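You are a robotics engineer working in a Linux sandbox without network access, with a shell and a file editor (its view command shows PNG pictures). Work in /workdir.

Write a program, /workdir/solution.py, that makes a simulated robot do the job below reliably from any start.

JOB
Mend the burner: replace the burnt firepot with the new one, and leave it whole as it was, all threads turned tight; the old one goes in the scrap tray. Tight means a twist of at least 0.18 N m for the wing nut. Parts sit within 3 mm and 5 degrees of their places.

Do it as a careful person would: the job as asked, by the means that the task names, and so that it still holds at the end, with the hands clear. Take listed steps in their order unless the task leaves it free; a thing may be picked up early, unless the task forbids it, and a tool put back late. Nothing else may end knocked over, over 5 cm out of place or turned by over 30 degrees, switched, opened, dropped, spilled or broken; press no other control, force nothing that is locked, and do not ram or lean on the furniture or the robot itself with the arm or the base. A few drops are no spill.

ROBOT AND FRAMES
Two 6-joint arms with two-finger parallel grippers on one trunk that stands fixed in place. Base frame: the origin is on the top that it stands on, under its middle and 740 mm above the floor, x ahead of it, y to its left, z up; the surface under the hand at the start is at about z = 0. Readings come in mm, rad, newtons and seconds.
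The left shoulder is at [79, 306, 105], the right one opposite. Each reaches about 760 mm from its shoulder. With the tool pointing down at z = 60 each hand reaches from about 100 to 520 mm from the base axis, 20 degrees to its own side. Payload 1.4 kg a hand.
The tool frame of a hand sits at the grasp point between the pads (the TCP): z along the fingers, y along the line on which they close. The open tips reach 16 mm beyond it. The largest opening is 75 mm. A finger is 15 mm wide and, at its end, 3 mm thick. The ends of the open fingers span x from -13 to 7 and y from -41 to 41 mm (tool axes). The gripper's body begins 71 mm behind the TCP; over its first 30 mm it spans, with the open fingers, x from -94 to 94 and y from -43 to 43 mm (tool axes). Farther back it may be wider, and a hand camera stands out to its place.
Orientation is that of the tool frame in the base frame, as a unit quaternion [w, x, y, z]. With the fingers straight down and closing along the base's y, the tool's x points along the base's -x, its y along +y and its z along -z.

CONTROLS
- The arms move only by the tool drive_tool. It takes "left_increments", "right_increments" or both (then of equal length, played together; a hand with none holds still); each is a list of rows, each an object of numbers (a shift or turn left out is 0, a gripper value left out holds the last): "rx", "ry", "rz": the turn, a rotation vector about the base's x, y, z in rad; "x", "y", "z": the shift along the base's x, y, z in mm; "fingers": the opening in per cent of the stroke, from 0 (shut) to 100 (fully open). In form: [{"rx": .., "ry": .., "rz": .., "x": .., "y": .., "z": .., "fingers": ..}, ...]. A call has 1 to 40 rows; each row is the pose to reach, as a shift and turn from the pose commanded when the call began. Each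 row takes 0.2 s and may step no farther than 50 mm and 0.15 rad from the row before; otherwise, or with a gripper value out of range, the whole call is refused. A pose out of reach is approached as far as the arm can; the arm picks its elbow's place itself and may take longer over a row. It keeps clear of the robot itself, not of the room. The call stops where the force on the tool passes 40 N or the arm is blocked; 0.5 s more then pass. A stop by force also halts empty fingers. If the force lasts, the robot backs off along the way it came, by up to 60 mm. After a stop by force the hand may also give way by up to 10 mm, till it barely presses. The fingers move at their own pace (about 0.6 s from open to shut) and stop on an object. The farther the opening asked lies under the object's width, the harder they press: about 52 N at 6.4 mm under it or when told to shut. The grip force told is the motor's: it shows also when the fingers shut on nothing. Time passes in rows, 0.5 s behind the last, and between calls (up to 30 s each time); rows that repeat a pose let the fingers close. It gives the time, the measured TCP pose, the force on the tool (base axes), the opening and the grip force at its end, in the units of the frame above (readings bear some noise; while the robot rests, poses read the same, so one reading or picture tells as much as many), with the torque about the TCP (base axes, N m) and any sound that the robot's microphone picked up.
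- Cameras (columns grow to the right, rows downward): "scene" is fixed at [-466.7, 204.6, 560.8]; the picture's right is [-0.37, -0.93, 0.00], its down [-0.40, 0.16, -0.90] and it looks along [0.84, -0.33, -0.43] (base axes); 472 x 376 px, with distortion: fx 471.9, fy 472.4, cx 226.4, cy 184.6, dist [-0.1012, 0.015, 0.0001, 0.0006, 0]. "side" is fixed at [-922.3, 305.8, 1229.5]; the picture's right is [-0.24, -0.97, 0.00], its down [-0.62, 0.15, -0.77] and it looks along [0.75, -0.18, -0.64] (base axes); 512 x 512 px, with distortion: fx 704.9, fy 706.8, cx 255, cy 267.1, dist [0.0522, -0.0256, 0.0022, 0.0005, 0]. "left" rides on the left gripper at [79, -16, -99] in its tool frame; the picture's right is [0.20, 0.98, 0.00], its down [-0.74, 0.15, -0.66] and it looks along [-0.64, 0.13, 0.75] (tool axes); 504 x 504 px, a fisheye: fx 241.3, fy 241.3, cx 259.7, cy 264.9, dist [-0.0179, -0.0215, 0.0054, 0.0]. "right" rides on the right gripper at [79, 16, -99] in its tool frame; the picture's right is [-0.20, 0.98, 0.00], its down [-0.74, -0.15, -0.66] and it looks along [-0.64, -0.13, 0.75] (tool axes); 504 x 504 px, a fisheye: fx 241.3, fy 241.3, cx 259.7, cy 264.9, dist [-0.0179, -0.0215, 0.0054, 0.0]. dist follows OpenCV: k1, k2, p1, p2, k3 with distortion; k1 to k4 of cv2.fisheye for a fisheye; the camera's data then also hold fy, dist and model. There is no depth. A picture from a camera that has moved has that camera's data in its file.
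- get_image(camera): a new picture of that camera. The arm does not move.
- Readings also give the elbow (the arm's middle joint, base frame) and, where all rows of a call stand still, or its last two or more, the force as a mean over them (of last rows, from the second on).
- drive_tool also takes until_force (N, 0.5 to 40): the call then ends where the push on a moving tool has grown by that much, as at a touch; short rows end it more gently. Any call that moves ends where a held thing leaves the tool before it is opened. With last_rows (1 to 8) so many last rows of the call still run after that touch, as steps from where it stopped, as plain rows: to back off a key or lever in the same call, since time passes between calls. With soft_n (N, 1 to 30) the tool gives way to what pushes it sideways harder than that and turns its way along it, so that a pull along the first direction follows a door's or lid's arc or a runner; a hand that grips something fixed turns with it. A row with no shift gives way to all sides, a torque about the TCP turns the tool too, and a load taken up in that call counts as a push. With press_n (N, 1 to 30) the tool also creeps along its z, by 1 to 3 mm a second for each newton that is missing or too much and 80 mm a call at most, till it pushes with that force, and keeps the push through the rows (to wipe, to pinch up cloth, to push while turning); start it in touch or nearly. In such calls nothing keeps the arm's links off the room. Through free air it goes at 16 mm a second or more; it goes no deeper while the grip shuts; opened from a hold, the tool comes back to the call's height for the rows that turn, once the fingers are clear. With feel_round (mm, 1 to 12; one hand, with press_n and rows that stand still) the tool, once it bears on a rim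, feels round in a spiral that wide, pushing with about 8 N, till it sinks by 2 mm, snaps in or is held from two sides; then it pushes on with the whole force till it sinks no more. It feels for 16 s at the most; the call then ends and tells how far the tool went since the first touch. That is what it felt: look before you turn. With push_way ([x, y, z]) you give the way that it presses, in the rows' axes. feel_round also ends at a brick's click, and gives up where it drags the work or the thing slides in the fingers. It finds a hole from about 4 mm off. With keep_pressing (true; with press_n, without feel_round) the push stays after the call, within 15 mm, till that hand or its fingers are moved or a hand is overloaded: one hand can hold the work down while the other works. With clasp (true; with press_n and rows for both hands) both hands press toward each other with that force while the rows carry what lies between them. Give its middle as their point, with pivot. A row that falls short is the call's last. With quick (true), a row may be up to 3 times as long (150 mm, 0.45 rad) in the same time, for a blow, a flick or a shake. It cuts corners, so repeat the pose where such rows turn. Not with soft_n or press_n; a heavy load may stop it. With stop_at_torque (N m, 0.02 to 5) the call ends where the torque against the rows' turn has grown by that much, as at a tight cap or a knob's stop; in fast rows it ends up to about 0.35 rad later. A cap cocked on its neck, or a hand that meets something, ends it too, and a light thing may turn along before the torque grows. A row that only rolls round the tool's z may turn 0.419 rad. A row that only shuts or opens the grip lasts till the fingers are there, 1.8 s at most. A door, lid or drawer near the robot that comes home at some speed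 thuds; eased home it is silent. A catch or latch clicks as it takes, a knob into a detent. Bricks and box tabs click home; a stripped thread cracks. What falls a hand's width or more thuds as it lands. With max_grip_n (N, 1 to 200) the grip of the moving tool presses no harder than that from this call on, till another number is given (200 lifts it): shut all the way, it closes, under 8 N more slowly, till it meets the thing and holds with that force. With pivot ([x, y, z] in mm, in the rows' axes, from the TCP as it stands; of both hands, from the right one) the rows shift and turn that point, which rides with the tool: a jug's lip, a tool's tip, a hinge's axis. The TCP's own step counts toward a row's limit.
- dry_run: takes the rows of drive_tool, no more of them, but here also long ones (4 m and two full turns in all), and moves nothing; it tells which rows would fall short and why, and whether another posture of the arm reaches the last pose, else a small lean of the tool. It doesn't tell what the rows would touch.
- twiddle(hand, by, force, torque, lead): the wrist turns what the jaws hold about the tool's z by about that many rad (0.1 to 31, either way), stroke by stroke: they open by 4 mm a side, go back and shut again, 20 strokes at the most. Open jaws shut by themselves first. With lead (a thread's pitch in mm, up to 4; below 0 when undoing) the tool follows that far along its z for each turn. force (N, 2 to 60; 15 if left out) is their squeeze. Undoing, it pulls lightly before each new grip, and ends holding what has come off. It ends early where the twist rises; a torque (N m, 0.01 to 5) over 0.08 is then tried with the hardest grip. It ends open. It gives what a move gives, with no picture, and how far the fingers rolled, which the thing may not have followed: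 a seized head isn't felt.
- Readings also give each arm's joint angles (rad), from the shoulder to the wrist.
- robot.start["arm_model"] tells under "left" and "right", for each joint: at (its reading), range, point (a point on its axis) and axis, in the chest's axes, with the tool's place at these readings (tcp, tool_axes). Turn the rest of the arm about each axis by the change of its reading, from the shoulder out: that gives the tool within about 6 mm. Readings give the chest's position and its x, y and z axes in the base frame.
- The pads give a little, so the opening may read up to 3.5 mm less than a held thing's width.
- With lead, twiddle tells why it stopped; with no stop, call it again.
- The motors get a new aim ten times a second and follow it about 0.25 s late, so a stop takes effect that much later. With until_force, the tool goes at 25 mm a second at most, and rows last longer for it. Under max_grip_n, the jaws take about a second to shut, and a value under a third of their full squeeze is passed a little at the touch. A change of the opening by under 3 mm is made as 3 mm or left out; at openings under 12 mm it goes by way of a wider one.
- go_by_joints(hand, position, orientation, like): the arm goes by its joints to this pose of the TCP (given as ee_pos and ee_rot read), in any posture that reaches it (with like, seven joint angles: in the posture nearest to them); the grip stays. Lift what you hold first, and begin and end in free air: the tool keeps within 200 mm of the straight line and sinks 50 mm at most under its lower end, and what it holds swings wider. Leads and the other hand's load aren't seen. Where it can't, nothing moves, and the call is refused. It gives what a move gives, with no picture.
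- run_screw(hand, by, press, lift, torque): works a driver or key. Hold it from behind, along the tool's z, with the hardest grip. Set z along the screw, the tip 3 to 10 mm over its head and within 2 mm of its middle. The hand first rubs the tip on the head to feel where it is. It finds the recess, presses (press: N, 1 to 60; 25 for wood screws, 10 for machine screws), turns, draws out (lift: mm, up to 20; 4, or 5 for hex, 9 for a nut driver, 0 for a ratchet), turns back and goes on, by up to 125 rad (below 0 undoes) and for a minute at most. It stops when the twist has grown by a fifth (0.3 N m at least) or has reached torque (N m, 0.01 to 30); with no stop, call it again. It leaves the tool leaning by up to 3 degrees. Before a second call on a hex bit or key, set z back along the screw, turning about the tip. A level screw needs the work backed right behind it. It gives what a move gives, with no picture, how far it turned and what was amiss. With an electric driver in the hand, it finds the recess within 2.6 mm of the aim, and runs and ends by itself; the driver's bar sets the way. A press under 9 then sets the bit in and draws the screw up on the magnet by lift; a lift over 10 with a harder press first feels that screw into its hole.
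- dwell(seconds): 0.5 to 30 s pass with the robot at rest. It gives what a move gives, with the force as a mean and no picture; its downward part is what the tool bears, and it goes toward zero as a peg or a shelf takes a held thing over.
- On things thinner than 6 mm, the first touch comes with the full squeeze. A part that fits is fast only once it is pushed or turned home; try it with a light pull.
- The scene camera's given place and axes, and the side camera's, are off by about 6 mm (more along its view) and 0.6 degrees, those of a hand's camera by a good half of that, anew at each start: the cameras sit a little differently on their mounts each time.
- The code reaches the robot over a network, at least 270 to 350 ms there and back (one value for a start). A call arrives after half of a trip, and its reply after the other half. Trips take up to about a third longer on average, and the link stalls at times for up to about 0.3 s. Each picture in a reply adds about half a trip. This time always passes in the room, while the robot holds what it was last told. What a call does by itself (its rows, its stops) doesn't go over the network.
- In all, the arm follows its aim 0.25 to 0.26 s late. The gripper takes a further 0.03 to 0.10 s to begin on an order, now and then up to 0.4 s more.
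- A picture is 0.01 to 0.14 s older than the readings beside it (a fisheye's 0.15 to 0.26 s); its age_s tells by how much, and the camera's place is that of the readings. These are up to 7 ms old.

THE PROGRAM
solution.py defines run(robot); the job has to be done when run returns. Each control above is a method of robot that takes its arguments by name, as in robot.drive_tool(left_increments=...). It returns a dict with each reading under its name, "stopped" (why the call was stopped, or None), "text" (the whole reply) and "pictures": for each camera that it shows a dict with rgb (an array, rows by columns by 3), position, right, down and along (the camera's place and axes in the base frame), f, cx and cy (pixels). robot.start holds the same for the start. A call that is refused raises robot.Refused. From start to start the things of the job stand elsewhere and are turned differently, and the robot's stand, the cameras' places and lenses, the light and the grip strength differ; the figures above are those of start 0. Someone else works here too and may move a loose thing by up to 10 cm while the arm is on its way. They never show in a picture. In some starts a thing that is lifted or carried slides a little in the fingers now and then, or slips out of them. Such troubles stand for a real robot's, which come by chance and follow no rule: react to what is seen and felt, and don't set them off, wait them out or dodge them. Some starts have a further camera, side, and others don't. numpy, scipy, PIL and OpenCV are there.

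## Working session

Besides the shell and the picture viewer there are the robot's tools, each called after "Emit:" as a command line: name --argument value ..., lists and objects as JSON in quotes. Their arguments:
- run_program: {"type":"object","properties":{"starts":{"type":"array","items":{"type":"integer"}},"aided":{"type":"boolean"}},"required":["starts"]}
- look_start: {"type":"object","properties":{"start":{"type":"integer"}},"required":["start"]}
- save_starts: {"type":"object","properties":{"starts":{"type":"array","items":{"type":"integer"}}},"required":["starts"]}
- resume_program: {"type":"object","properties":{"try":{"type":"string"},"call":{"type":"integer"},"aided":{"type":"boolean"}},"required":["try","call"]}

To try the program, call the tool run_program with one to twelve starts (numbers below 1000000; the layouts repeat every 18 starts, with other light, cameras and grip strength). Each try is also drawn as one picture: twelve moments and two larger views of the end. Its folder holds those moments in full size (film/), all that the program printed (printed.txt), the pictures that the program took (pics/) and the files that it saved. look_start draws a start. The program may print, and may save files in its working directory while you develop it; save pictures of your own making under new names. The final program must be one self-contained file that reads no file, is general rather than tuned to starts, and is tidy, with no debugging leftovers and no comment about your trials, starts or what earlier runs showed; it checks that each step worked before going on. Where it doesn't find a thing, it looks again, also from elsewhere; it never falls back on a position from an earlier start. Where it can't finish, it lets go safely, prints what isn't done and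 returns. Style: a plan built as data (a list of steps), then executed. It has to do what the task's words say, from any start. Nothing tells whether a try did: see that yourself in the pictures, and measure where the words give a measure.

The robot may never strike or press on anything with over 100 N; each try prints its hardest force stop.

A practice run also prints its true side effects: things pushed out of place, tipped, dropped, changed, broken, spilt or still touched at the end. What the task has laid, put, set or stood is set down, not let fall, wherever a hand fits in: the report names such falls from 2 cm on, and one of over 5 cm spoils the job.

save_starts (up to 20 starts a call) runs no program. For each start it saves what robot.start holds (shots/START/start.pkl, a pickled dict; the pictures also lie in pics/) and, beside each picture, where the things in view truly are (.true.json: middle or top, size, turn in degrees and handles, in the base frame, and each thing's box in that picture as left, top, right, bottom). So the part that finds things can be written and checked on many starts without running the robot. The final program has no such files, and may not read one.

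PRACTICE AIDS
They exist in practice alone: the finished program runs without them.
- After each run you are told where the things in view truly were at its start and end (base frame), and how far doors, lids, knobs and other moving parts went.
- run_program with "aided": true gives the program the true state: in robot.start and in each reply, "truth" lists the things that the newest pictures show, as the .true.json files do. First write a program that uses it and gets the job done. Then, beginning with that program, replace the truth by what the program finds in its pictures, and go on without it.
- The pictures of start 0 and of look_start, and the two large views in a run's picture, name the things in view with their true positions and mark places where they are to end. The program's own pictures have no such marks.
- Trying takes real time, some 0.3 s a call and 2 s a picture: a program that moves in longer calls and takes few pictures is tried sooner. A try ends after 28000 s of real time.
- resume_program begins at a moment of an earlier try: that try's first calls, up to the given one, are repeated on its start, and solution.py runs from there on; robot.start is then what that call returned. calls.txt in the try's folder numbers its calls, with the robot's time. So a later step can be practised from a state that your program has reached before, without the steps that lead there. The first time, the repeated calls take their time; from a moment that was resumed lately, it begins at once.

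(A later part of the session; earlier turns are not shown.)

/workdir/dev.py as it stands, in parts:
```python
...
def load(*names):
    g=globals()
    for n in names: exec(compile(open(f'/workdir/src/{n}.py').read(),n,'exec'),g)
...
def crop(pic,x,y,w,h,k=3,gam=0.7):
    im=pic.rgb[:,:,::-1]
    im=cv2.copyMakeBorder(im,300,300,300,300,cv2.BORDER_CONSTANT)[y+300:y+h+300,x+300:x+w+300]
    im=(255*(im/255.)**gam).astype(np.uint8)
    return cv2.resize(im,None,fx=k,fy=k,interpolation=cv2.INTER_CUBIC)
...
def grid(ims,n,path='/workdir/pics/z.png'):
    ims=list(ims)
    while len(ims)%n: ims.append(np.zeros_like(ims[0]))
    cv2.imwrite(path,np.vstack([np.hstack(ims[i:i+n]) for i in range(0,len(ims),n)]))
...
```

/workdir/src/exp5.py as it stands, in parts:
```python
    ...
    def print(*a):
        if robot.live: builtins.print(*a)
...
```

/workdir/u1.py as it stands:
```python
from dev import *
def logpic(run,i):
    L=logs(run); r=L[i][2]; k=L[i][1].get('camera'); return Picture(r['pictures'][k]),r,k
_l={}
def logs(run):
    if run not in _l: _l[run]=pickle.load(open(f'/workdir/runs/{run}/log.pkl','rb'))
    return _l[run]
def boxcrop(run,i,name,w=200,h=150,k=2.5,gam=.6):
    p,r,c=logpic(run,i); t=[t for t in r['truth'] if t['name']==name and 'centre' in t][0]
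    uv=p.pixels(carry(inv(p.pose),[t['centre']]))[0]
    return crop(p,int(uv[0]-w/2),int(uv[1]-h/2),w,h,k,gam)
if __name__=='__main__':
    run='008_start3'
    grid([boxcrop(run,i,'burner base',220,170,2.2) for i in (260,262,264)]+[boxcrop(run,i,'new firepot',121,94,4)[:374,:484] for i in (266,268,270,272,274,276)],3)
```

```bash
cd /workdir && cat src/exp10.py; ls runs runs/007_start0 runs/008_start3 | head -80
```

```text
np.set_printoptions(precision=1,suppress=True,linewidth=170)
def tr(r,name): return [t for t in r.get('truth',[]) if t['name']==name and 'centre' in t]
def run(robot):
    robot=Recorder(robot,REPLAY)
    try: Exp(robot).go()
    except Trouble as e: print('TROUBLE',e)
    finally: robot.save()
class Exp:
    def __init__(s,robot):
        s.robot=robot; s.belief=B=Belief(); s.hands=[Hand(robot,k,B) for k in ('left','right')]; s.lines=[]
        s.burner=Thing('burner base',base_shape(),B)
        s.old=Thing('burnt firepot',pot_shape(),B,s.burner,frame((0,0,22)))
        s.bar=Thing('baffle bar',bar_shape(),B,s.burner,frame((0,0,82)))
        s.nuts=[Thing('wing nut',nut_shape(),B,s.burner,frame((x,0,87))) for x in (-68,68)]
        s.new=Thing('new firepot',pot_shape(),B); s.tray=Thing('scrap tray',tray_shape(),B); s.leaf=Thing('leaflet',leaflet_shape(),B,margin=10)
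        s.stand=Thing('stand',stand_shape(),B); s.stand.stands(np.eye(4))
        s.shard=Thing('white tile shard',Shape().solid(block(63,33,0,17)),B)
        s.things=[s.burner,s.old,s.bar,*s.nuts,s.new,s.tray,s.leaf,s.stand,s.shard]
        s.room=Room(s.hands,s.things)
        for t,k in ((s.old,(40,54,45)),(s.new,(40,54,45)),(s.bar,(10,28,20)),(s.nuts[0],(8.3,14,18)),(s.nuts[1],(8.3,14,18))): t.gz,t.width,t.rise=k
        for t in (s.burner,s.new,s.tray,s.leaf,s.shard): s.truly(t,robot.start)
    def note(s,*a):
        open('notes.txt','a').write(' '.join(map(str,(len(s.robot.log)-1,s.robot.log[-1][2].get('t'))+a))+'\n')
    def true_pose(s,t,r=None):
        r=r or s.robot.log[-1][2]; c=tr(r,t.name)
        if not c: return None
        c=min(c,key=lambda k:norm(np.array(k['centre'])-t.pose[:3,3]))
        T=flat(c['centre'][0],c['centre'][1],np.radians(c['yaw']),c['foot_top_z'][0])
        return T@frame((0,-15,0)) if t is s.burner else T
    def truly(s,t,r=None):
        T=s.true_pose(t,r)
        if T is not None and (not t.found or norm(T[:2,3]-t.pose[:2,3])>12): s.note('placed by truth',t.name,T[:3,3]); t.stands(T,(2,2,.03))
    def tell(s,t):
        c=tr(s.robot.log[-1][2],t.name); c=min(c,key=lambda k:norm(np.array(k['centre'])-t.pose[:3,3])) if c else {}
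        return t.name,c.get('centre'),c.get('yaw'),c.get('tilt'),c.get('foot_top_z'),'est',t.pose[:3,3],round(np.degrees(yaw_of(t.pose)),1)
    def observe(s,p,t):
        B=s.belief; shape=Shape().add(t.shape); cam=p.pose_at(B.mean)
        screens=[(p.fingers,inv(p.hand.mount),1.5)]
        for k in s.things:
            if k.holder is t and k in (s.old,s.new): shape.add(pot_shape(),k.offset)
            elif k.holder is t and k is s.bar: shape.add(k.shape,k.offset)
            elif k is not t and k.known and k not in (s.stand,s.shard): screens.append((k.shape,inv(cam)@k.pose,1.0))
        view=lambda m: inv(p.pose_at(m))@t.pose_at(m)
        B.loosen(t.part,[.2,.2,.002])
        guess=view(B.mean); slope=B.slope(view,np.r_[p.part,t.part]); cover=slope@B.cover@slope.T; sp=np.sqrt(np.diag(cover))
        mid=(0,0,t.high[2]*.7); loose=4*cover+doubt(1.5,.6,mid)
        fits=[locate(p,shape,nudged(guess,[0,0,0,0,0,y]),loose,screens,reach=int(np.clip(6+4*sp[:3].max(),8,70))) for y in ([0] if sp[5]<.03 else np.radians([0,-4,4,-8,8,-12,12]))]
        f=max(fits,key=lambda f:f.merit); off=apart(guess,f.pose); ok=f.share>.45 and f.count>(50 if t is s.burner else 15)
        if ok: B.learn(slope,off,4*f.cover+doubt(.1,.05,mid))
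        s.note('see',t.name,ok,round(f.share,2),round(f.count),off*[1,1,1,57,57,57]); return ok
    def sight(s,h,t):
        p=h.look()
        if t is not s.burner and t.holder is None: s.truly(t)
        if t is s.burner: s.truly(t)
        s.observe(p,t if t.holder is None else t.holder)
        if h.load: s.note('held',*s.tell(h.load))
    def state(s,h,tag):
        T=inv(s.burner.pose)@h.tool
        s.note(tag,h.reply['stopped'],T[:3,3],round(np.degrees(yaw_of(T@frame(axes=DOWN))),1),'F',h.force,'Tz',h.torque[2],'gap',h.gap,[l for l in h.reply['text'].split('\n') if 'sound' in l or 'hear' in l or 'microph' in l])
    def grasps(s,t,most): return [(abs(l)*3,hold(t.gz,y,l)) for y in (0,np.pi) for l in np.radians([0,8,-8,16,-16,24,-24,35,-35,45,-45,55,-55]) if abs(l)<=most]
    def opening(s,t): return min(75,t.width+26)
    def near(s,t): return [t]+([s.burner]+[k for k in s.things if k.holder is s.burner] if t.holder is s.burner else [])
    def pick_effort(s,h,t,g): return s.room.effort(h,[t.pose@g,raised(t.pose@g,t.rise)],s.opening(t),near=s.near(t))
    def put_effort(s,h,t,g,T,near): return s.room.effort(h,[T@g,raised(T@g,t.rise)],s.opening(t),t.load(inv(g)),near=[t]+near)
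    def above(s,h,pose,up): return h.solve(h.leaning(raised(pose,up)))[0]
    def pick(s,h,t,g):
        for k in range(3):
            s.room.travel(h,s.above(h,t.pose@g,t.rise+25),s.opening(t)); was=t.pose; s.sight(h,t)
            if norm(was[:3,3]-t.pose[:3,3])<10: break
        h.reach(raised(t.pose@g,t.rise),2); s.sight(h,t)
        h.reach(t.pose@g,1,15); s.sight(h,t); h.reach(t.pose@g,1); h.grip(0); s.state(h,'shut')
        t.offset=inv(h.tool)@t.pose; t.offset[1,3]=0; t.holder=h; h.load=t
        h.drive(h.line(raised(h.tool,t.rise),10),free=False); s.state(h,'lifted'); h.look(); s.note(*s.tell(t))
        h.drive(h.line(h.leaning(raised(h.tool,25)),15))
    def put(s,h,t,target,support,stops=(8,)):
        goal=lambda: target()@inv(t.offset)
        s.room.travel(h,s.above(h,goal(),t.rise+25))
        s.sight(h,support) if support else h.look()
        for z in stops:
            h.reach(raised(goal(),z),.7,15)
            if support: s.sight(h,support); h.reach(raised(goal(),z),.7)
        s.state(h,'over')
        for z in sorted({stops[-1]-8,0,-3},reverse=True):
            h.drive(h.line(raised(goal(),z),5),free=False); s.state(h,'down %d'%z)
            if h.tool[2,3]-goal()[2,3]-z>6: break
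        h.look(); s.note('set',*s.tell(t))
        if h.tool[2,3]-goal()[2,3]>4: raise Trouble('stuck')
        h.drive(h.line(raised(h.tool,.3)),free=False)
        T=t.pose; h.grip(s.opening(t)); h.load=None
        if support: t.holder=support; t.offset=inv(support.pose)@target()
        else: t.stands(T,(1.5,1.5,.1))
        h.reach(raised(h.tool,t.rise),3,15); h.look(); s.note('left',*s.tell(t))
        h.reach(h.leaning(raised(h.tool,25)),5); s.sight(h,t)
    def spots(s,t,h):
        c=s.burner.pose[:3,3]; g=np.array([[x,y,10] for x in range(150,560,25) for y in range(-500,501,25)],float)
        d=np.min([k.distance(g) for k in s.things if k.known and k.holder is None and k is not t],0)
        g=g[d>norm(t.high[:2])+45]; g=g[np.argsort(np.linalg.norm(g-c,axis=1)+.5*np.linalg.norm(g-h.linkage.foot[:3,3],axis=1))]
        return [flat(x,y,a) for x,y,_ in g[:160:2] for a in np.radians(np.arange(0,360,45))]
    def park(s,h,t):
        g=inv(t.offset); opts=[]
        for i,T in enumerate(s.spots(t,h)):
            opts.append((s.put_effort(h,t,g,T,[])+i*.004+abs(h.solve(T@g)[0][5]-h.angles[5])*.3,i,T))
            if min(opts)[0]<i*.004: break
        e,_,T=min(opts); s.note('park',e,T[:3,3]); t.by=h
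        if e==np.inf: raise Trouble('no spot')
        s.put(h,t,lambda:T,None); s.tour(h,t)
    def tour(s,h,t):
        for roll,d,z in ((-1.6,0,90),(1.6,20,110),(0,40,70)):
            for lean in (0,.15,.3):
                P=t.pose; b=np.arctan2(*(P[:3,3]-h.linkage.foot[:3,3])[1::-1])
                G=frame((P[0,3],P[1,3],t.high[2]+z),spin(b+roll)@DOWN)@frame((-d,0,0)); G=h.leaning(G)
            if s.room.effort(h,[G],75)<5: s.room.travel(h,h.solve(G)[0],75); s.sight(h,t)
    def move(s,t,targets,support,near,stops,most=.45,relay=True):
        opts=[]
        for h in s.hands:
            for c,g in s.grasps(t,most if support is s.burner or t.holder is s.burner else 1):
                e=s.pick_effort(h,t,g)
                if e<np.inf: opts+=[(c+e+s.put_effort(h,t,g,support.pose@T,near)+(h is not s.last),len(opts)+i,h,g,T) for i,T in enumerate(targets)]
        e,_,h,g,T=min(opts) if opts else (np.inf,)*5
        s.note('move',t.name,e)
        if e==np.inf: raise Trouble('needs a relay')
        s.last=h; s.pick(h,t,g); s.put(h,t,lambda:support.pose@T,support,stops)
    def at(s,n,z,yaw,g): return s.burner.pose@flat(n.x,0,yaw,z)@g
    def sweep(s,h,n,g,z0,z1,a,b,count): return [h.solve(s.at(n,z0+(z1-z0)*k,a+(b-a)*k,g))[0] for k in paced(count)]
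    def plan_strokes(s,n,hands,grasps):
        opts=[]
        for h in hands:
            b=np.arctan2(*(s.at(n,0,0,np.eye(4))[:3,3]-h.linkage.foot[:3,3])[1::-1])-yaw_of(s.burner.pose)
            for c,g in grasps:
                for d in (0,-.2,.2,-.35,.35):
                    lo=b+d-np.pi/2-yaw_of(g@frame(axes=DOWN))
                    e=s.room.effort(h,[s.at(n,z,lo+a,g) for a in np.linspace(0,np.pi,9) for z in (87,101)],55,near=s.things[:6])
                    opts.append((e+c+abs(d)+(h is not s.last),len(opts),h,g,lo))
        e,_,h,g,lo=min(opts); s.note('strokes',e,h.side,np.degrees(tilt_of(g@frame(axes=DOWN))),lo); s.last=h
        if e==np.inf: raise Trouble('cannot turn')
        return h,g,lo
    def undo(s,n):
        n.x=n.offset[0,3]; n.grasps=[(abs(l)*12,hold(n.gz,0,l)) for l in np.radians([0,-4,4,-8,8,-12,12,-16,16])]
        h,g,lo=s.plan_strokes(n,s.hands,n.grasps)
        s.room.travel(h,s.above(h,s.at(n,87,lo+np.pi/2,g),60),55); s.sight(h,s.burner)
        s.room.travel(h,s.above(h,s.at(n,87,lo+np.pi,g),45),55); s.sight(h,s.burner)
        h,g,lo=s.plan_strokes(n,[h],n.grasps)
        a=lo+(-lo)%np.pi; z=87.; total=0
        s.room.travel(h,s.above(h,s.at(n,87,a,g),40)); s.sight(h,s.burner); h.reach(s.at(n,z+14,a,g),1.5); s.sight(h,s.burner)
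        for k in range(20):
            h.reach(s.at(n,z,a,g),1.2,10,tries=2)
            if k%3==0: s.sight(h,s.burner); h.reach(s.at(n,z,a,g),1.2,10,tries=1); s.note(*s.tell(n))
            d=lo+np.pi-a; total+=d; z1=87+total/2/np.pi
            h.drive(s.sweep(h,n,g,z,z1,a,lo+np.pi,int(d/(.1 if k==0 else .3))+1)+s.sweep(h,n,g,z1,z1+8,lo+np.pi,lo+np.pi,2),0,free=False,wait=1,quick=True); z=z1
            rise=h.tool[2,3]-s.at(n,z,lo+np.pi,g)[2,3]; s.state(h,'stroke %d %.0f rise %.1f'%(k,np.degrees(total),rise))
            if rise>4.5: break
            h.drive(s.sweep(h,n,g,z+3,z+3,lo+np.pi,lo,9)+s.sweep(h,n,g,z+3,z,lo,lo,1),55,wait=1,quick=True); a=lo
        n.total=total; n.holder=h; n.offset=inv(g); h.load=n
        h.drive(h.line(raised(h.tool,6),10)); h.look(); s.note(*s.tell(n)); return h,g,lo
    def trials(s,n,h,g,lo):
        hi=lo+np.pi; rng=np.random.default_rng(1)
        def seen(tag):
            s.sight(h,s.burner); T=inv(s.burner.pose)@n.pose; s.note('RES',tag,T[:3,3]-[n.x,0,0],'F',h.force,'gap',h.gap,h.reply['stopped'],s.tell(n)[1:5])
        for k,(method,r) in enumerate([(m,r) for r in (0,1.5,3) for m in ('press','feel','spiral')]+[('feel',2),('feel',4),('spiral',1)]):
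            a=rng.random()*6.3; off=frame((r*np.cos(a),r*np.sin(a),0))
            h.reach(off@s.at(n,100,hi,g),1); s.sight(h,s.burner); h.reach(off@s.at(n,97.5,hi,g),.8); seen('over %s %.1f'%(method,r))
            if method=='feel':
                h.send([h.command]*3,press_n=6,feel_round=4); s.note([l for l in h.reply['text'].split('\n') if not l.startswith(('left','right','chest','t:'))])
            else:
                h.drive([h.solve(off@s.at(n,z,hi,g))[0] for z in (96,94,92,90)],free=False); seen('pressed')
                if method=='spiral':
                    h.drive([h.solve(frame((q*np.cos(b),q*np.sin(b),0))@off@s.at(n,90,hi,g))[0] for b,q in zip(np.arange(36)*.7,np.r_[np.linspace(1,4,28),np.linspace(4,0,8)])],free=False)
            seen('after')
            h.drive([h.solve(raised(h.tool,z))[0] for z in (2,5,8)],free=False); s.state(h,'up')
    def screw(s,n,h,g,lo,limit):
        hi=lo+np.pi; g1=g
        for attempt in range(4):
            h.reach(s.at(n,103,hi,g1),1); s.sight(h,s.burner); h.reach(s.at(n,97.5,hi,g1),.7)
            h.send([h.command]*3,press_n=6,feel_round=4); s.state(h,'felt'); s.note(*s.tell(n))
            h.drive(s.sweep(h,n,g1,90,89.5,hi,lo,22),free=False); s.state(h,'first'); s.note(*s.tell(n))
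            h.drive(s.sweep(h,n,g1,93,101,lo,lo,2),free=False); rise=h.tool[2,3]-s.at(n,93,lo,g1)[2,3]; s.state(h,'pull rise %.1f'%rise)
            if rise<4.5: break
            h.drive(s.sweep(h,n,g1,104,104,lo,hi,22))
        else: raise Trouble('not engaged')
        h.load=None; n.holder=s.burner; n.offset=frame((n.x,0,90)); z=93; total=np.pi
        for k in range(1,18):
            h.drive(s.sweep(h,n,g,z+3,z+3,lo,hi,9)+s.sweep(h,n,g,z+3,z,hi,hi,1),55,wait=1,quick=True)
            if k%3==1: s.sight(h,s.burner); s.note(*s.tell(n))
            h.reach(s.at(n,z,hi,g),1.2,10,tries=2); z1=max(87,z-.5)
            if k<10:
                h.drive(s.sweep(h,n,g,z,z1,hi,lo,11),0,free=False,wait=1,quick=True); s.state(h,'stroke %d'%k)
            else:
                h.grip(0); a=hi; done=False
                while a>lo+.01:
                    b=max(lo,a-(np.radians(2) if abs(h.torque[2])>.14 and a<hi else np.radians(10)))
                    h.drive(s.sweep(h,n,g,z1,z1,a,b,2),free=False); a=b; s.state(h,'slow %d %.0f'%(k,np.degrees(hi-a))); 
                    if abs(h.torque[2])>.14: s.note(*s.tell(n))
                    if abs(h.torque[2])>limit or h.reply['stopped']: done=True; break
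                if done: break
            z=z1
        h.grip(50); s.state(h,'open'); h.reach(raised(h.tool,20),3); s.sight(h,s.burner); s.note(*s.tell(n)); h.reach(h.leaning(raised(h.tool,20)),5)
        n.offset=frame((n.x,0,87))
    def go(s):
        R=s.room; s.last=None
        for h in s.hands: h.find_mount(h.frame_picture(s.robot.start['pictures'][h.side]))
        for h in s.hands: R.travel(h,R.rest(h),parked=False)
        c=s.burner.pose[:3,3]; h=min(s.hands,key=lambda h:norm(h.linkage.foot[:3,3]-c)); b=np.arctan2(*(c-h.linkage.foot[:3,3])[1::-1])
        for roll in (1.9,-1.9): R.travel(h,high_posture(b,roll)); s.sight(h,s.burner)
        n=s.nuts[1]; h,g,lo=s.undo(n); s.trials(n,h,g,lo)
        l={0:.3,3:.5,5:.8,9:1.2,12:2.,16:.4}[int(__import__('os').getcwd().split('start')[-1])]; s.note('limit',l); s.screw(n,h,g,lo,l)
        R.travel(s.last,R.rest(s.last)); print('done')
runs:
002_start3
003_start12
003_start16
003_start9
004_start10
004_start12
004_start16
004_start2
004_start7
004_start9
005_start9
006_start9
007_start0
007_start1
007_start10
007_start11
007_start13
007_start2
007_start3
007_start4
007_start5
007_start6
007_start7
007_start8
008_start0
008_start12
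008_start16
008_start3
008_start5
008_start9
009_start12
009_start3
010_start12
010_start9
011_start0
011_start12
011_start16
011_start3
011_start5
011_start9

runs/007_start0:
calls.txt
film
film.png
log.pkl
pics
printed.txt
solution.py

runs/008_start3:
calls.txt
film
film.png
log.pkl
notes.txt
pics
printed.txt
solution.py
```

View /workdir/start0/pics/000_scene.png

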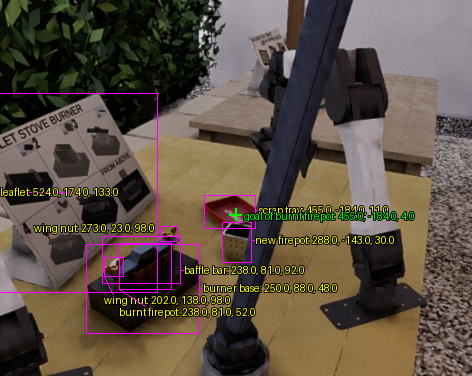

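```bash
cd /workdir && cat > v1.py <<'E'
from u1 import *
run=sys.argv[1]; L=logs(run)
idx=[i for i,(n,k,r) in enumerate(L) if n=='get_image']
ims=[crop(logpic(run,idx[j])[0],0,0,504,330,.75,.8) for j in (0,1,2,3,4,5,6,8,9,10,11,12,13,14,15,17)]
grid(ims,4)
E
python v1.py 007_start4; python - <<'E'
import json
for s in range(17):
    th={}
    for c in ('scene','side','left','right'):
        try:
            for t in json.load(open(f'/workdir/shots/{s}/pics/000_{c}.true.json'))['things']:
                if 'centre' in t: th[t['name']]=t
        except Exception as e: th[c]=None
    print(s,' '.join('%s(%d,%d,%d)'%(k[:6],t['centre'][0],t['centre'][1],t['yaw']) if t else 'no-'+k for k,t in th.items() if k not in('wing nut','baffle bar','burner base')))
E
```

```text
0 new fi(288,-143,48) burnt (238,81,-58) scrap (455,-184,11) white (163,516,-136) leafle(524,174,-40)
1 new fi(224,-56,174) burnt (394,169,-23) scrap (430,-177,64) leafle(647,148,-83) white (630,500,179)
2 new fi(408,-207,22) burnt (289,-67,-68) white (304,374,-136) leafle(549,60,-31) scrap (743,-276,82)
3 new fi(312,-230,135) burnt (300,-46,-64) scrap (467,-332,51) white (127,480,-136) leafle(444,139,-47)
4 new fi(366,58,-60) burnt (167,43,-35) leafle(399,327,-13) scrap (692,88,101)
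5 new fi(204,65,14) burnt (385,-107,-32) scrap (454,-355,51) leafle(530,124,-48) white (127,480,-136)
6 new fi(515,-257,143) burnt (314,-188,8) leafle(480,196,16) scrap (612,-77,131)
7 new fi(369,-102,-4) burnt (236,82,-92) scrap (510,-273,12) white (163,516,-136) leafle(548,154,-38)
8 new fi(444,173,-95) burnt (242,-63,-46) leafle(378,377,-3) scrap (471,-18,-67)
9 new fi(499,-327,51) burnt (253,-120,-96) scrap (300,-335,-76) white (680,250,179) leafle(709,-159,-96)
10 new fi(408,297,-112) burnt (257,326,-90) leafle(687,374,-100) scrap (534,-29,13)
11 new fi(456,-126,-167) burnt (209,102,-48) leafle(419,356,-1) scrap (610,112,-20)
12 new fi(226,-433,-127) burnt (289,-144,-79) leafle(650,-256,-79) scrap (477,-562,-16) white (680,250,179)
13 new fi(432,-92,93) burnt (251,32,-77) leafle(504,208,-44) scrap (561,-341,62) white (233,445,-136)
14 new fi(273,-203,78) burnt (199,-34,-45) leafle(543,197,-49) scrap (432,-88,-7) white (163,516,-136)
15 new fi(236,-277,133) burnt (220,48,-93) scrap (424,-283,171) leafle(528,121,-43) white (163,516,-136)
16 new fi(352,-353,-116) burnt (309,-148,-81) leafle(698,-225,-92) white (680,250,179) scrap (338,-577,23)
```

View /workdir/pics/z.png

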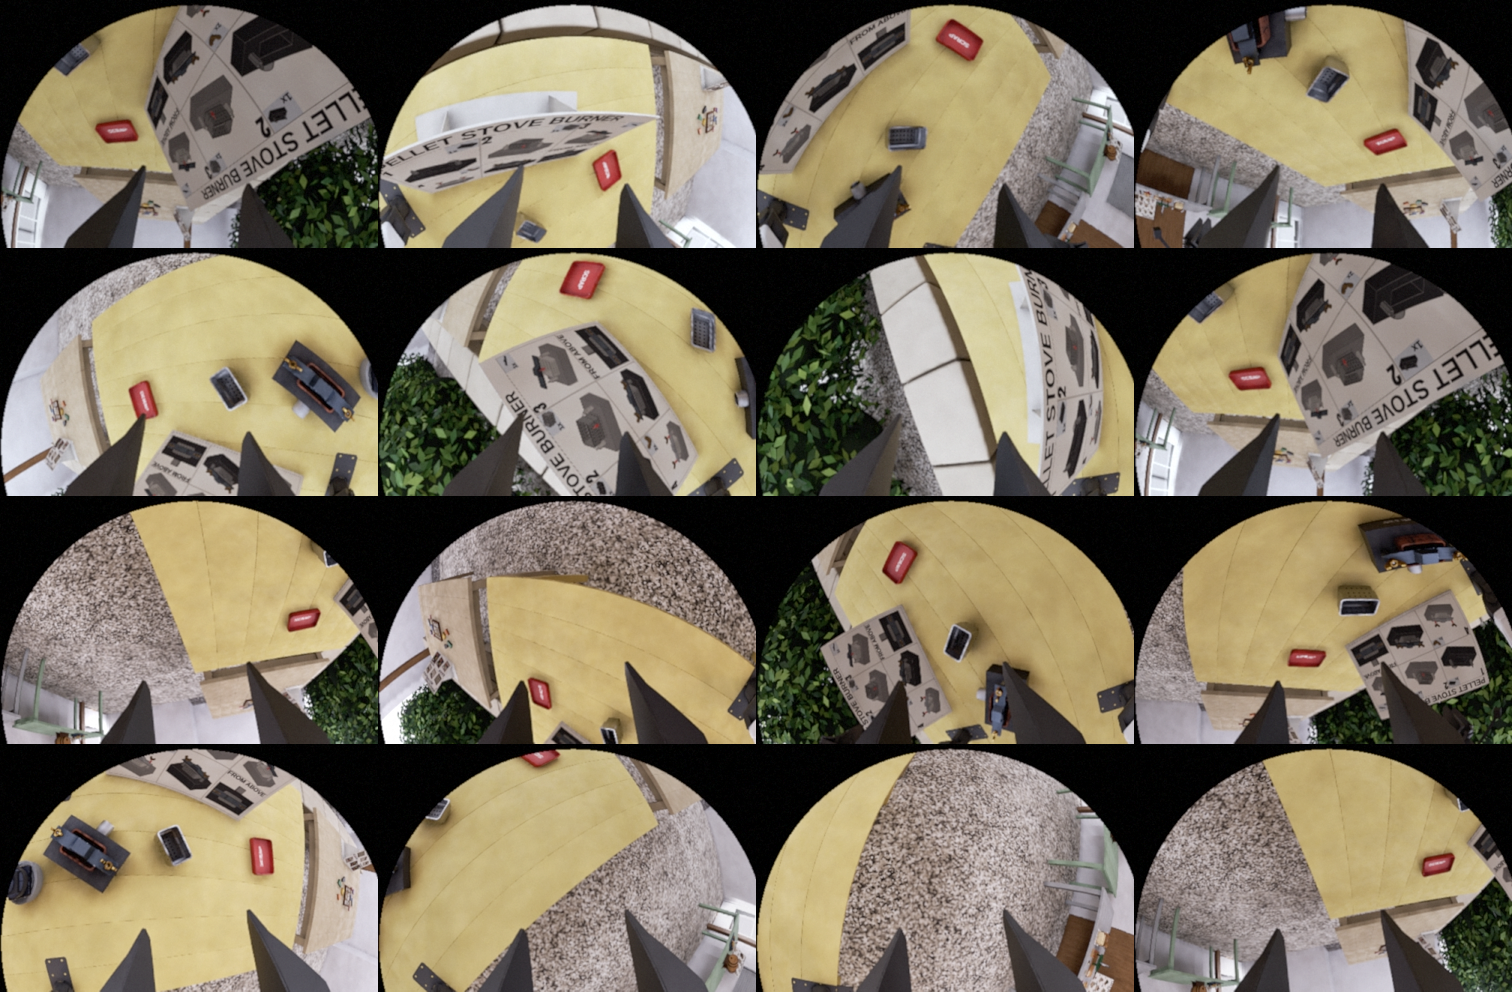

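```bash
cd /workdir && python - <<'E'
import re
for s in (0,3,5,9,12,16):
    out=[]
    for l in open(f'runs/011_start{s}/notes.txt'):
        m=re.search(r'(slow \d+ \d+|stroke \d+) None.*Tz (\S+) gap (\S+)',l)
        if m: out.append('%s:%s'%(m.group(1).replace('slow ','').replace('stroke ','s').replace(' ','/'),m.group(2))+('' if m.group(3) in('13.3','13.2','13.4') else '(%s)'%m.group(3)))
    print(s,' '.join(out[-62:]))
E
grep -n "wing nut" runs/011_start0/printed.txt | head -3; python - <<'E'
import pickle
L=pickle.load(open('/workdir/runs/011_start0/log.pkl','rb'))
print([t for t in L[-1][2].get('truth',[]) if 'nut' in t['name']]); print(L[-3][2]['text'][:1500]); print(L[-1][2].keys(), L[-1][2]['pictures'].keys())
E
```

```text
0 s1:0.05(0.0) s2:0.01(3.9) s3:0.05(0.0) s4:0.05(0.0) s6:0.05(0.0) s8:0.04(0.0) s9:0.04(0.0) 10/10:0.03(0.0) 10/20:0.06(0.0) 10/30:0.02(0.0) 10/40:0.08(0.0) 10/50:0.08(0.0) 10/60:0.04(0.0) 10/70:0.01(0.0) 10/80:-0.03(0.0) 10/90:0.04(0.0) 10/100:0.04(0.0) 10/110:0.06(0.0) 10/120:0.0(0.0) 10/130:0.04(0.0) 10/140:0.05(0.0) 10/150:0.04(0.0) 10/160:0.07(0.0) 10/170:0.0(0.0) 10/180:0.04(0.0)
3 16/22:0.04(5.1) 16/32:0.2(5.2) 16/34:0.18(5.1) 16/36:0.2(5.1) 16/38:0.19(5.1) 16/40:0.12(5.1) 16/50:0.1(5.1) 16/60:0.2(5.2) 16/62:0.16(5.2) 16/64:0.18(5.1) 16/66:0.15(5.1) 16/68:0.2(5.1) 16/70:0.15(5.1) 16/72:0.13(5.1) 16/82:0.1(5.1) 16/92:0.16(5.2) 16/94:0.14(5.1) 16/104:0.11(5.2) 16/114:0.1(5.2) 16/124:0.18(5.0) 16/126:0.16(5.1) 16/128:0.13(5.1) 16/138:0.09(5.1) 16/148:0.17(5.2) 16/150:0.14(5.2) 16/160:0.17(5.1) 16/162:0.15(5.1) 16/164:0.03(5.1) 16/174:0.11(5.2) 16/180:0.14(5.2) 17/10:0.15(5.0) 17/12:0.09(5.0) 17/22:0.11(5.0) 17/32:0.17(5.2) 17/34:0.22(5.0) 17/36:0.19(5.0) 17/38:0.13(5.0) 17/48:0.12(5.0) 17/58:0.14(5.2) 17/68:0.18(5.0) 17/70:0.18(5.0)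 17/72:0.14(5.0) 17/82:0.02(5.1) 17/92:0.19(5.2) 17/94:0.18(5.0) 17/96:0.21(5.0) 17/98:0.15(5.0) 17/100:0.13(5.0) 17/110:0.09(5.0) 17/120:0.18(5.2) 17/122:0.18(5.2) 17/124:0.16(5.0) 17/126:0.18(5.0) 17/128:0.16(5.0) 17/130:0.13(5.0) 17/140:0.09(5.0) 17/150:0.15(5.2) 17/152:0.13(5.1) 17/162:0.15(5.1) 17/164:0.11(5.1) 17/174:0.09(5.2) 17/180:0.2(5.2)
5 13/110:0.1(36.5) 13/120:0.07(36.5) 13/130:0.07(36.5) 13/140:0.07(36.5) 13/150:0.09(36.5) 13/160:0.17(36.5) 13/162:0.27(36.5) 13/164:0.16(36.5) 13/166:0.24(36.5) 13/168:0.24(36.5) 13/170:0.38(36.5) 13/172:0.57(36.7) 13/174:0.55(36.8) 13/176:0.52(37.0) 13/178:0.38(36.5) 13/180:0.28(36.3) 14/10:0.06(36.3) 14/20:0.06(36.3) 14/30:0.04(36.3) 14/40:0.06(36.3) 14/50:0.1(36.3) 14/60:0.11(36.1) 14/70:0.08(36.1) 14/80:0.09(36.1) 14/90:0.09(36.1) 14/100:0.19(36.0) 14/102:0.2(36.0) 14/104:0.23(36.0) 14/106:0.27(36.0) 14/108:0.27(36.0) 14/110:0.19(36.0) 14/112:0.33(36.0) 14/114:0.36(36.0) 14/116:0.43(36.0) 14/118:0.46(36.0) 14/120:0.48(36.0) 14/122:0.46(36.0) 14/124:0.56(36.1) 14/126:0.63(36.1) 14/128:0.62(36.1) 14/130:0.66(36.1) 14/132:0.64(36.1) 14/134:0.6(36.1) 14/136:0.73(36.3) 14/138:0.64(36.3) 14/140:0.57(36.4) 14/142:0.51(36.4) 14/144:0.44(36.5) 14/146:0.46(36.5) 14/148:0.47(36.5) 14/150:0.53(36.5) 14/152:0.64(36.4) 14/154:0.59(36.4) 14/156:0.68(36.4) 14/158:0.69(36.4) 14/160:0.47(36.4) 14/162:0.43(36.4) 14/164:0.4(36.3) 14/166:0.39(36.3) 14/168:0.33(35.8) 14/170:0.19(35.6) 14/172:0.13(35.3)
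9 11/150:0.08 11/160:0.05 11/170:0.08 11/180:0.1 12/10:0.17 12/12:0.22 12/14:0.23 12/16:0.27 12/18:0.21 12/20:0.36 12/22:0.32 12/24:0.32 12/26:0.35 12/28:0.39 12/30:0.39 12/32:0.33 12/34:0.4(13.6) 12/36:0.31(13.6) 12/38:0.28(13.8) 12/40:0.22(13.8) 12/42:0.25(13.8) 12/44:0.24(13.8) 12/46:0.16(13.8) 12/48:0.12(13.8) 12/58:0.07 12/68:0.53 12/70:0.55 12/72:0.54 12/74:0.58 12/76:0.61 12/78:0.67 12/80:0.68 12/82:0.74 12/84:0.73 12/86:0.78 12/88:0.82 12/90:0.89 12/92:0.89 12/94:0.95 12/96:0.97(13.6) 12/98:0.96(13.6) 12/100:1.04(13.6) 12/102:0.91(13.6) 12/104:0.77(13.8) 12/106:0.75(13.6) 12/108:0.73(13.8) 12/110:0.75(13.6) 12/112:0.81(13.6) 12/114:0.77(13.8) 12/116:0.74(13.6) 12/118:0.78(13.8) 12/120:0.9(13.6) 12/122:0.78(13.6) 12/124:0.76 12/126:0.92 12/128:0.99(13.6) 12/130:1.02(13.8) 12/132:1.04(13.9) 12/134:1.13(13.9) 12/136:1.2(13.9) 12/138:1.19(14.5) 12/140:1.25(14.5)
12 14/120:0.94(14.6) 14/122:1.08(14.8) 14/124:1.08(14.8) 14/126:1.15(15.1) 14/128:0.97(15.5) 14/130:0.98(15.5) 14/132:0.91(15.5) 14/134:0.83(15.5) 14/136:0.88(15.5) 14/138:0.98(15.5) 14/140:0.92(15.5) 14/142:0.88(15.5) 14/144:0.91(15.5) 14/146:0.97(15.5) 14/148:0.91(15.5) 14/150:0.89(15.5) 14/152:0.97(15.5) 14/154:1.06(15.5) 14/156:0.94(15.5) 14/158:0.96(15.5) 14/160:0.94(15.5) 14/162:0.99(15.5) 14/164:0.95(15.5) 14/166:0.99(15.5) 14/168:1.12(15.7) 14/170:1.0(15.7) 14/172:1.03(15.7) 14/174:1.1(15.7) 14/176:0.95(15.7) 14/178:1.12(15.7) 14/180:1.15(16.0) 15/10:1.16(19.1) 15/12:1.13(19.3) 15/14:1.2(19.4) 15/16:1.38(19.6) 15/18:1.3(19.6) 15/20:1.37(19.8) 15/22:1.38(20.0) 15/24:1.36(20.2) 15/26:1.4(20.3) 15/28:0.85(20.2) 15/30:1.13(20.2) 15/32:1.33(20.2) 15/34:0.84(20.2) 15/36:1.21(20.2) 15/38:1.37(20.2) 15/40:1.42(20.2) 15/42:1.05(20.2) 15/44:1.2(20.2) 15/46:1.31(20.2) 15/48:1.4(20.3) 15/50:1.45(20.5) 15/52:1.14(20.9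) 15/54:1.02(21.4) 15/56:0.92(21.8) 15/58:0.92(22.0) 15/60:0.9(22.1) 15/62:0.87(22.5) 15/64:0.85(22.7) 15/66:0.83(22.9) 15/68:0.77(23.0) 15/70:0.45(20.5)
16 s6:0.09(13.5) s7:0.06 s8:0.04 s9:0.07 10/10:0.08 10/20:0.08 10/30:0.1 10/40:0.06 10/50:0.06 10/60:0.09 10/70:0.06 10/80:0.1 10/90:0.08 10/100:0.11 10/110:0.1 10/120:0.11 10/130:0.07 10/140:0.09 10/150:0.09 10/160:0.09 10/170:0.1 10/180:0.06 11/10:0.06 11/20:0.03 11/30:0.07 11/40:0.07 11/50:0.09 11/60:0.06 11/70:0.13 11/80:0.06 11/90:0.06 11/100:0.09 11/110:0.06 11/120:0.09 11/130:0.04 11/140:0.09 11/150:0.02 11/160:0.05 11/170:0.07 11/180:0.12 12/10:0.24 12/12:0.2 12/14:0.25 12/16:0.26 12/18:0.29 12/20:0.3 12/22:0.34 12/24:0.35 12/26:0.39(13.5) 12/28:0.35(13.5) 12/30:0.36(13.5) 12/32:0.27(13.5) 12/34:0.26(13.8) 12/36:0.25(13.8) 12/38:0.23(13.8) 12/40:0.2(13.8) 12/42:0.15(13.8) 12/44:0.18(13.8) 12/46:0.12(13.5) 12/56:0.33 12/58:0.28 12/60:0.43
[{'name': 'wing nut', 'centre': [188.0, 4.0, 98.0], 'size': [38.0, 15.0, 22.0], 'yaw': -22.0, 'tilt': 0, 'foot_top_z': [87.0, 109.0]}, {'name': 'wing nut', 'centre': [314.0, -47.0, 103.0], 'size': [38.0, 15.0, 22.0], 'yaw': -61.0, 'tilt': 0, 'foot_top_z': [92.0, 114.0]}]
taken
dict_keys(['stopped', 'text', 't', 'left_ee_pos', 'left_ee_rot', 'left_force', 'left_ft_torque', 'left_finger_gap', 'left_grasp_force', 'left_joint angles', 'left_elbow', 'right_ee_pos', 'right_ee_rot', 'right_force', 'right_ft_torque', 'right_finger_gap', 'right_grasp_force', 'right_joint angles', 'right_elbow', "left joints allow a turn about the tool's z of", 'chest position', 'chest axes', 'truth', 'pictures']) dict_keys([])
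```

```bash
cd /workdir && python - <<'E'
import pickle,glob,numpy as np
for f in sorted(glob.glob('runs/0[01][0189]_start*/log.pkl')):
    L=pickle.load(open(f,'rb'))
    for i,(n,k,r) in enumerate(L):
        if r.get('stopped'):
            h='left' if 'left_increments' in k else 'right'; rows=k[h+'_increments']; p=L[i-1][2]
            print(f[5:16],i,r['stopped'][:70],len(rows),rows[-1].get('fingers'),[o for o in k if 'incr' not in o],'gap',p[h+'_finger_gap'],r[h+'_finger_gap'],'dt',round(r['t']-p['t'],1),'cmd',np.round([rows[-1][a] for a in 'xyz']),round(rows[-1]['rz'],1),'moved',np.round(np.subtract(r[h+'_ee_pos'],p[h+'_ee_pos'])))
E
```

```text
008_start9/ 163 stopped in row 1 (right hand): the force on the tool passed its limit  2 0.0 [] gap 54.1 23.6 dt 1.2 cmd [0. 0. 0.] 0.0 moved [1. 0. 0.]
011_start0/ 251 stopped in row 5 (left hand): the held thing left the tool; the comman 14 0.0 ['quick'] gap 55.1 0.0 dt 2.5 cmd [1. 2. 3.] 3.1 moved [-5.  2.  2.]
011_start0/ 260 stopped in row 7 (left hand): the held thing left the tool; the comman 14 0.0 ['quick'] gap 54.6 0.0 dt 2.9 cmd [ 8. -9. -3.] 3.1 moved [14. -3.  5.]
011_start0/ 296 stopped in row 2 (left hand): the held thing left the tool; the comman 2 None [] gap 2.4 0.0 dt 1.9 cmd [-8.  2. -4.] -0.2 moved [-40. -17.  19.]
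011_start12 484 stopped in row 2 (right hand): the held thing left the tool; the comma 2 None [] gap 20.5 0.0 dt 1.9 cmd [-0. -0. -0.] -0.0 moved [4. 0. 0.]
011_start3/ 249 stopped in row 3 (right hand): the held thing left the tool; the comma 14 0.0 ['quick'] gap 54.8 0.0 dt 2.3 cmd [ 1. -4. -9.] 3.1 moved [-0. -1.  1.]
011_start3/ 253 stopped in row 4 (right hand): the held thing left the tool; the comma 14 0.0 ['quick'] gap 55.4 0.0 dt 2.1 cmd [ 4. -2. -5.] 3.1 moved [2. 0. 1.]
011_start5/ 410 stopped in row 2 (right hand): the held thing left the tool; the comma 2 None [] gap 35.3 22.3 dt 1.3 cmd [-1.  2.  0.] -0.1 moved [-4. -3. -1.]
```

```bash
cd /workdir && grep -v " see \| held " runs/008_start3/notes.txt | cut -c1-175 | grep -v "stroke [1-9] \|slow" | head -75
```

```text
0 0.0 placed by truth burner base [299.5 -46.6   0. ]
0 0.0 placed by truth new firepot [ 312. -230.    0.]
0 0.0 placed by truth scrap tray [ 467. -332.    0.]
0 0.0 placed by truth leaflet [444. 139.   0.]
0 0.0 placed by truth white tile shard [127. 480.   0.]
0 0.0 mount 0.914989301516592
0 0.0 mount 0.9522944815027886
2 None leaflet [444.0, 139.0, 133.0] -47.0 0 [0.0, 265.0] est [444. 139.   0.] -47.0
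4 None leaflet [444.0, 139.0, 133.0] -47.0 0 [0.0, 265.0] est [444. 139.   0.] -47.0
8 None strokes 1.0 left 0.0 -1.3543053618766876
14 None strokes 0.0 left 0.0 -1.3697044646866505
23 49.7 wing nut [270.0, 15.0, 98.0] -64.0 0 [87.0, 109.0] est [268.6  16.2  87. ] -65.1
24 55.6 stroke 0 102 rise -0.8 None [-68.5  -1.5 104.8] 101.2 F [-4.4  2.8 -9.1] Tz -0.04 gap 13.8 []
36 83.5 wing nut [270.0, 15.0, 99.0] 34.0 0 [88.0, 110.0] est [267.3  16.6  87. ] -64.6
45 None wing nut [270.0, 15.0, 101.0] -151.0 0 [90.0, 112.0] est [267.2  16.6  87. ] -64.6
52 None wing nut [270.0, 15.0, 102.0] 20.0 0 [91.0, 113.0] est [267.   16.6  87. ] -64.5
57 151.8 stroke 10 1902 rise 2.8 None [-68.4   0.4 113.4] 101.2 F [-3.8  3.5 -6.3] Tz -0.03 gap 13.1 []
60 161.2 stroke 11 2082 rise 0.7 None [-68.8   0.6 111.8] 101.2 F [-4.8  3.5 -8.8] Tz 0.05 gap 13.3 []
63 166.8 wing nut [270.0, 15.0, 104.0] -160.0 0 [93.0, 115.0] est [266.9  16.6  87. ] -64.5
64 171.3 stroke 12 2262 rise 6.9 None [-68.4   0.1 118.5] 101.1 F [-2.6  2.6 -3. ] Tz -0.02 gap 13.2 []
66 None wing nut [270.0, 15.0, 139.0] 20.0 0 [127.0, 150.0] est [266.8  15.9 129.4] 36.5
66 None park 0.017124952791608125 [225. 100.   0.]
69 179.8 over None [-161.1   -2.1   26.7] 109.3 F [-0.3 -1.4  1.3] Tz -0.05 gap 13.2 []
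70 181.1 down 0 None [-161.3   -1.8   20. ] 109.4 F [ 0.7 -0.5  3.6] Tz -0.03 gap 13.2 []
71 182.3 down -3 None [-162.1   -1.4   19.5] 109.5 F [-0.9  0.2  8.2] Tz -0.04 gap 13.2 []
72 None set wing nut [230.0, 99.0, 11.0] 28.0 0 [0.0, 22.0] est [225.  100.9   1.2] 45.1
76 None left wing nut [230.0, 98.0, 11.0] 28.0 0 [0.0, 22.0] est [225.  100.7   0. ] 44.9
85 None strokes 1.0 right 0.0 0.18693624212362003
91 None strokes 0.0 right 0.0 0.19964993552666654
99 232.8 wing nut [330.0, -107.0, 98.0] -64.0 0 [87.0, 109.0] est [ 323.2 -106.6   87. ] -65.4
100 235.1 stroke 0 11 rise 0.9 None [ 68.2  -0.7 106.2] -168.9 F [-2.5 -3.9 -9.5] Tz -0.02 gap 13.8 []
110 261.1 wing nut [330.0, -107.0, 99.0] -56.0 0 [88.0, 110.0] est [ 323.  -107.3   87. ] -65.5
121 291.1 wing nut [330.0, -107.0, 101.0] 116.0 0 [90.0, 112.0] est [ 323.  -107.2   87. ] -65.4
130 319.0 wing nut [330.0, -107.0, 102.0] -70.0 0 [91.0, 113.0] est [ 323.1 -107.5   87. ] -65.5
134 332.9 stroke 10 1811 rise 1.4 None [ 68.9  -0.7 111.7] -169.2 F [-2.8 -4.5 -8.8] Tz -0.09 gap 13.3 []
136 341.4 stroke 11 1991 rise -0.1 None [ 68.4  -0.3 110.7] -169.2 F [ 0.3 -1.1 -3.4] Tz 0.01 gap 13.4 []
139 None wing nut [330.0, -107.0, 104.0] 110.0 0 [93.0, 115.0] est [ 323.1 -107.3   87. ] -65.4
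140 351.8 stroke 12 2171 rise 1.1 None [ 67.8  -0.9 112.4] -169.0 F [-3.1 -2.9 -7. ] Tz -0.03 gap 13.3 []
142 360.0 stroke 13 2351 rise 7.8 None [ 69.2   1.1 119.7] -168.7 F [-0.7 -0.7 -1.5] Tz -0.05 gap 13.4 []
144 None wing nut [332.0, -108.0, 141.0] 111.0 1 [129.0, 152.0] est [ 325.9 -108.7  129. ] 125.6
144 None park 0.06655288505886751 [ 200. -125.    0.]
150 371.4 over None [  33.3 -118.5   26.7] -159.8 F [-1.4 -1.   1.9] Tz -0.01 gap 13.4 []
151 372.7 down 0 None [  32.7 -120.3   19.1] -159.7 F [ 0.3 -1.4  2. ] Tz 0.04 gap 13.4 []
152 373.8 down -3 None [  33.8 -120.4   18.7] -159.8 F [-2.2 -0.6  6.2] Tz 0.01 gap 13.3 []
153 None set wing nut [208.0, -128.0, 11.0] 120.0 1 [0.0, 23.0] est [ 199.4 -126.3    0.4] 134.8
157 None left wing nut [207.0, -128.0, 11.0] 120.0 0 [0.0, 22.0] est [ 199.2 -126.6    0. ] 134.8
178 414.0 shut None [ -1.    0.5 103.4] 0.3 F [ 0.1  0.3 -0.5] Tz -0.05 gap 23.6 []
179 415.9 lifted None [  1.   -1.4 119.8] 0.1 F [-3.  -3.3 -5. ] Tz -0.03 gap 23.6 []
180 None baffle bar [300.0, -47.0, 109.0] -64.0 1 [99.0, 120.0] est [293.5 -48.2  98.3] -65.6
181 417.9 park 0.07291882011772002 [ 250. -400.    0.]
187 429.5 over None [ 302.7 -187.9   28.1] -69.4 F [-1.7  2.8 -3.4] Tz -0.03 gap 23.6 []
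188 430.9 down 0 None [ 300.5 -187.6   22.6] -69.1 F [-1.1  0.2  3.8] Tz -0.04 gap 23.6 []
189 432.2 down -3 None [ 301.6 -188.5   21.8] -69.4 F [-2.3  2.8  7. ] Tz -0.06 gap 23.6 []
190 None set baffle bar [261.0, -396.0, 10.0] -133.0 0 [0.0, 20.0] est [ 247.6 -398.9    0.4] -135.1
194 None left baffle bar [261.0, -396.0, 10.0] -133.0 0 [0.0, 20.0] est [ 246.8 -398.1    0. ] -135.0
196 None placed by truth baffle bar [ 261. -396.    0.]
209 None move burnt firepot 0.0
217 477.5 shut None [-0.1  0.4 72.6] -0.0 F [-2.4 -1.3  0.1] Tz -0.07 gap 53.7 []
218 479.8 lifted None [  1.7  -2.8 108.5] 0.1 F [-0.3 -0.5 -5.1] Tz 0.01 gap 53.7 []
219 None burnt firepot [298.0, -50.0, 88.0] -64.0 1 [57.0, 119.0] est [290.8 -48.8  57.9] -65.0
239 513.3 over None [332.7  26.5  62.2] 113.4 F [-2.   0.4 -3.7] Tz -0.02 gap 53.7 []
240 514.6 down 0 None [331.9  28.6  58.7] 113.5 F [1.8 0.3 1.2] Tz 0.04 gap 53.7 []
241 515.9 down -3 None [333.2  27.7  58.3] 113.5 F [5.8 1.3 4.8] Tz -0.09 gap 53.7 []
242 None set burnt firepot [468.0, -331.0, 35.0] 50.0 1 [4.0, 66.0] est [ 459.5 -334.5    7.7] 48.6
249 None left burnt firepot [468.0, -332.0, 34.0] 50.0 0 [4.0, 64.0] est [ 458.7 -333.7    4. ] 48.6
270 None move new firepot 0.0
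277 585.0 shut None [173.  -70.3  48.4] -160.7 F [1.3 0.6 2.6] Tz 0.0 gap 53.7 []
278 587.3 lifted None [172.5 -73.6  88.5] -160.8 F [ 0.6 -0.8 -4.2] Tz 0.05 gap 53.7 []
279 None new firepot [307.0, -231.0, 69.0] 135.0 1 [38.0, 100.0] est [ 298.4 -231.5   40.1] 134.1
300 620.2 over None [  1.5  -0.8 103.2] 0.1 F [ 0.4  1.3 -4.6] Tz -0.01 gap 53.7 []
301 621.5 down 26 None [-0.6 -0.9 94.4] 0.4 F [ 1.1  0.3 -0.5] Tz -0.03 gap 53.7 []
302 623.9 down 0 None [ 0.4 -0.2 73.8] 0.1 F [1.8 1.8 1. ] Tz -0.04 gap 53.7 []
303 625.1 down -3 None [-0.5 -0.7 73.1] 0.2 F [ 1.  -1.1  3.7] Tz 0.01 gap 53.7 []
304 None set new firepot [300.0, -45.0, 52.0] -63.0 0 [22.0, 82.0] est [292.2 -43.1  24.7] -64.8
310 None left new firepot [300.0, -45.0, 52.0] -63.0 0 [22.0, 82.0] est [292.9 -43.3  22. ] -64.8
```

```bash
cd /workdir && python - <<'E'
import pickle
L=pickle.load(open('runs/008_start9/log.pkl','rb'))
print(L[163][2]['stopped']); print(L[163][2]['text'][:900]); 
for i in range(160,167): 
    r=L[i][2]; print(i,L[i][0],r.get('right_ee_pos'),r.get('right_force'),r.get('right_finger_gap'))
L=pickle.load(open('runs/011_start3/log.pkl','rb')); print(L[249][2]['stopped'])
print(L[0][2].keys()); print({k:v for k,v in L[0][2]['pictures']['left'].items() if k!='rgb'})
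E
cat runs/008_start9/printed.txt | tail -5; grep -v " see " runs/008_start9/notes.txt | awk '$1>150 && $1<175' | cut -c1-200
```

```text
stopped in row 1 (right hand): the force on the tool passed its limit at 40 N (the readings are from after the stop); the commanded pose is now the measured one
t: 373.4
left_ee_pos: [267.0, 334.5, 310.6]
left_ee_rot: [0.307, -0.072, 0.949, 0.029]
left_force: [-0.7, 0.2, -1.0]
left_mean force: [-0.09, -0.31, 0.24]
left_ft_torque: [-0.02, 0.02, 0.0]
left_finger_gap: 75.0
left_grasp_force: 0.1
left_joint angles: [-0.159, -0.361, 0.0, 1.384, 1.492, 1.578, -0.007]
left_elbow: [-12.1, 287.9, 352.1]
right_ee_pos: [253.2, -111.8, 106.5]
right_ee_rot: [0.026, -0.675, 0.737, -0.015]
right_force: [1.4, 1.5, 3.4]
right_mean force: [-0.33, -1.25, 3.39]
right_ft_torque: [0.19, 0.03, 0.0]
right_finger_gap: 23.6
right_grasp_force: 54.2
right_joint angles: [0.887, 0.082, 0.0, 1.812, 1.201, 1.607, -0.597]
right_elbow: [86.1, -268.0, 368.1]
right joints allow a turn about the tool's z of: [2.793, -1.396]
chest position: [-0.0, 0.0, 105.0]
chest axes: [[1.0, 0.0, 0.0], [0.0, 1.0, 0.0], [0.0, 0.0, 1.0]]
stops so far: 1, the hardest at 40 N
stopped in row 1 (right h
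160 get_image None None None
161 drive_tool [252.8, -111.6, 106.7] [1.4, 3.5, 1.5] 54.1
162 drive_tool [252.3, -111.8, 106.2] [-0.4, -0.3, 0.9] 54.1
163 drive_tool [253.2, -111.8, 106.5] [1.4, 1.5, 3.4] 23.6
164 drive_tool [253.1, -112.5, 122.9] [-1.0, -0.6, -5.0] 23.6
165 get_image None None None
166 drive_tool [253.2, -112.7, 144.1] [-1.4, -2.2, -3.7] 23.6
stopped in row 3 (right hand): the held thing left the tool; the commanded pose is now the measured one
dict_keys(['stopped', 'text', 't', 'left_ee_pos', 'left_ee_rot', 'left_force', 'left_ft_torque', 'left_finger_gap', 'left_grasp_force', 'left_joint angles', 'left_elbow', 'right_ee_pos', 'right_ee_rot', 'right_force', 'right_ft_torque', 'right_finger_gap', 'right_grasp_force', 'right_joint angles', 'right_elbow', 'chest position', 'chest axes', 'truth', 'pictures', 'arm_model'])
{'position': array([213.4, 360.5, 229.8]), 'right': array([-0.2161,  0.9763,  0.0071]), 'down': array([0.732 , 0.1572, 0.6629]), 'along': array([ 0.6461,  0.1485, -0.7487]), 'f': 241.3, 'cx': 259.7, 'cy': 264.9, 'fy': 241.3, 'dist': array([-0.0179, -0.0215,  0.0054,  0.    ]), 'model': 'fisheye', 'age_s': 0.188}
TROUBLE stuck
163 373.4 shut stopped in row 1 (right hand): the force on the tool passed its limit at 40 N (the readings are from after the stop); the commanded pose is now the measured one [  0.3   0.5 103.1] -179
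164 374.7 lifted None [  0.5   0.9 120.1] -180.0 F [-1.  -0.6 -5. ] Tz 0.0 gap 23.6 []
165 None baffle bar [254.0, -120.0, 109.0] -96.0 1 [98.0, 119.0] est [ 248.7 -120.9   99.1] -97.2
166 376.4 park 0.19245615619642964 [250. 100.   0.]
172 387.6 over None [-217.   -24.8   25.6] -127.7 F [ 1.4  5.9 -0.8] Tz 0.01 gap 23.6 []
173 388.7 down 0 None [-217.9  -27.4   24.9] -127.8 F [1.8 4.1 4.2] Tz 0.14 gap 23.6 []
174 390.0 down -3 None [-217.2  -24.8   24.4] -127.9 F [-0.4  1.9  4.2] Tz -0.02 gap 23.6 []
```

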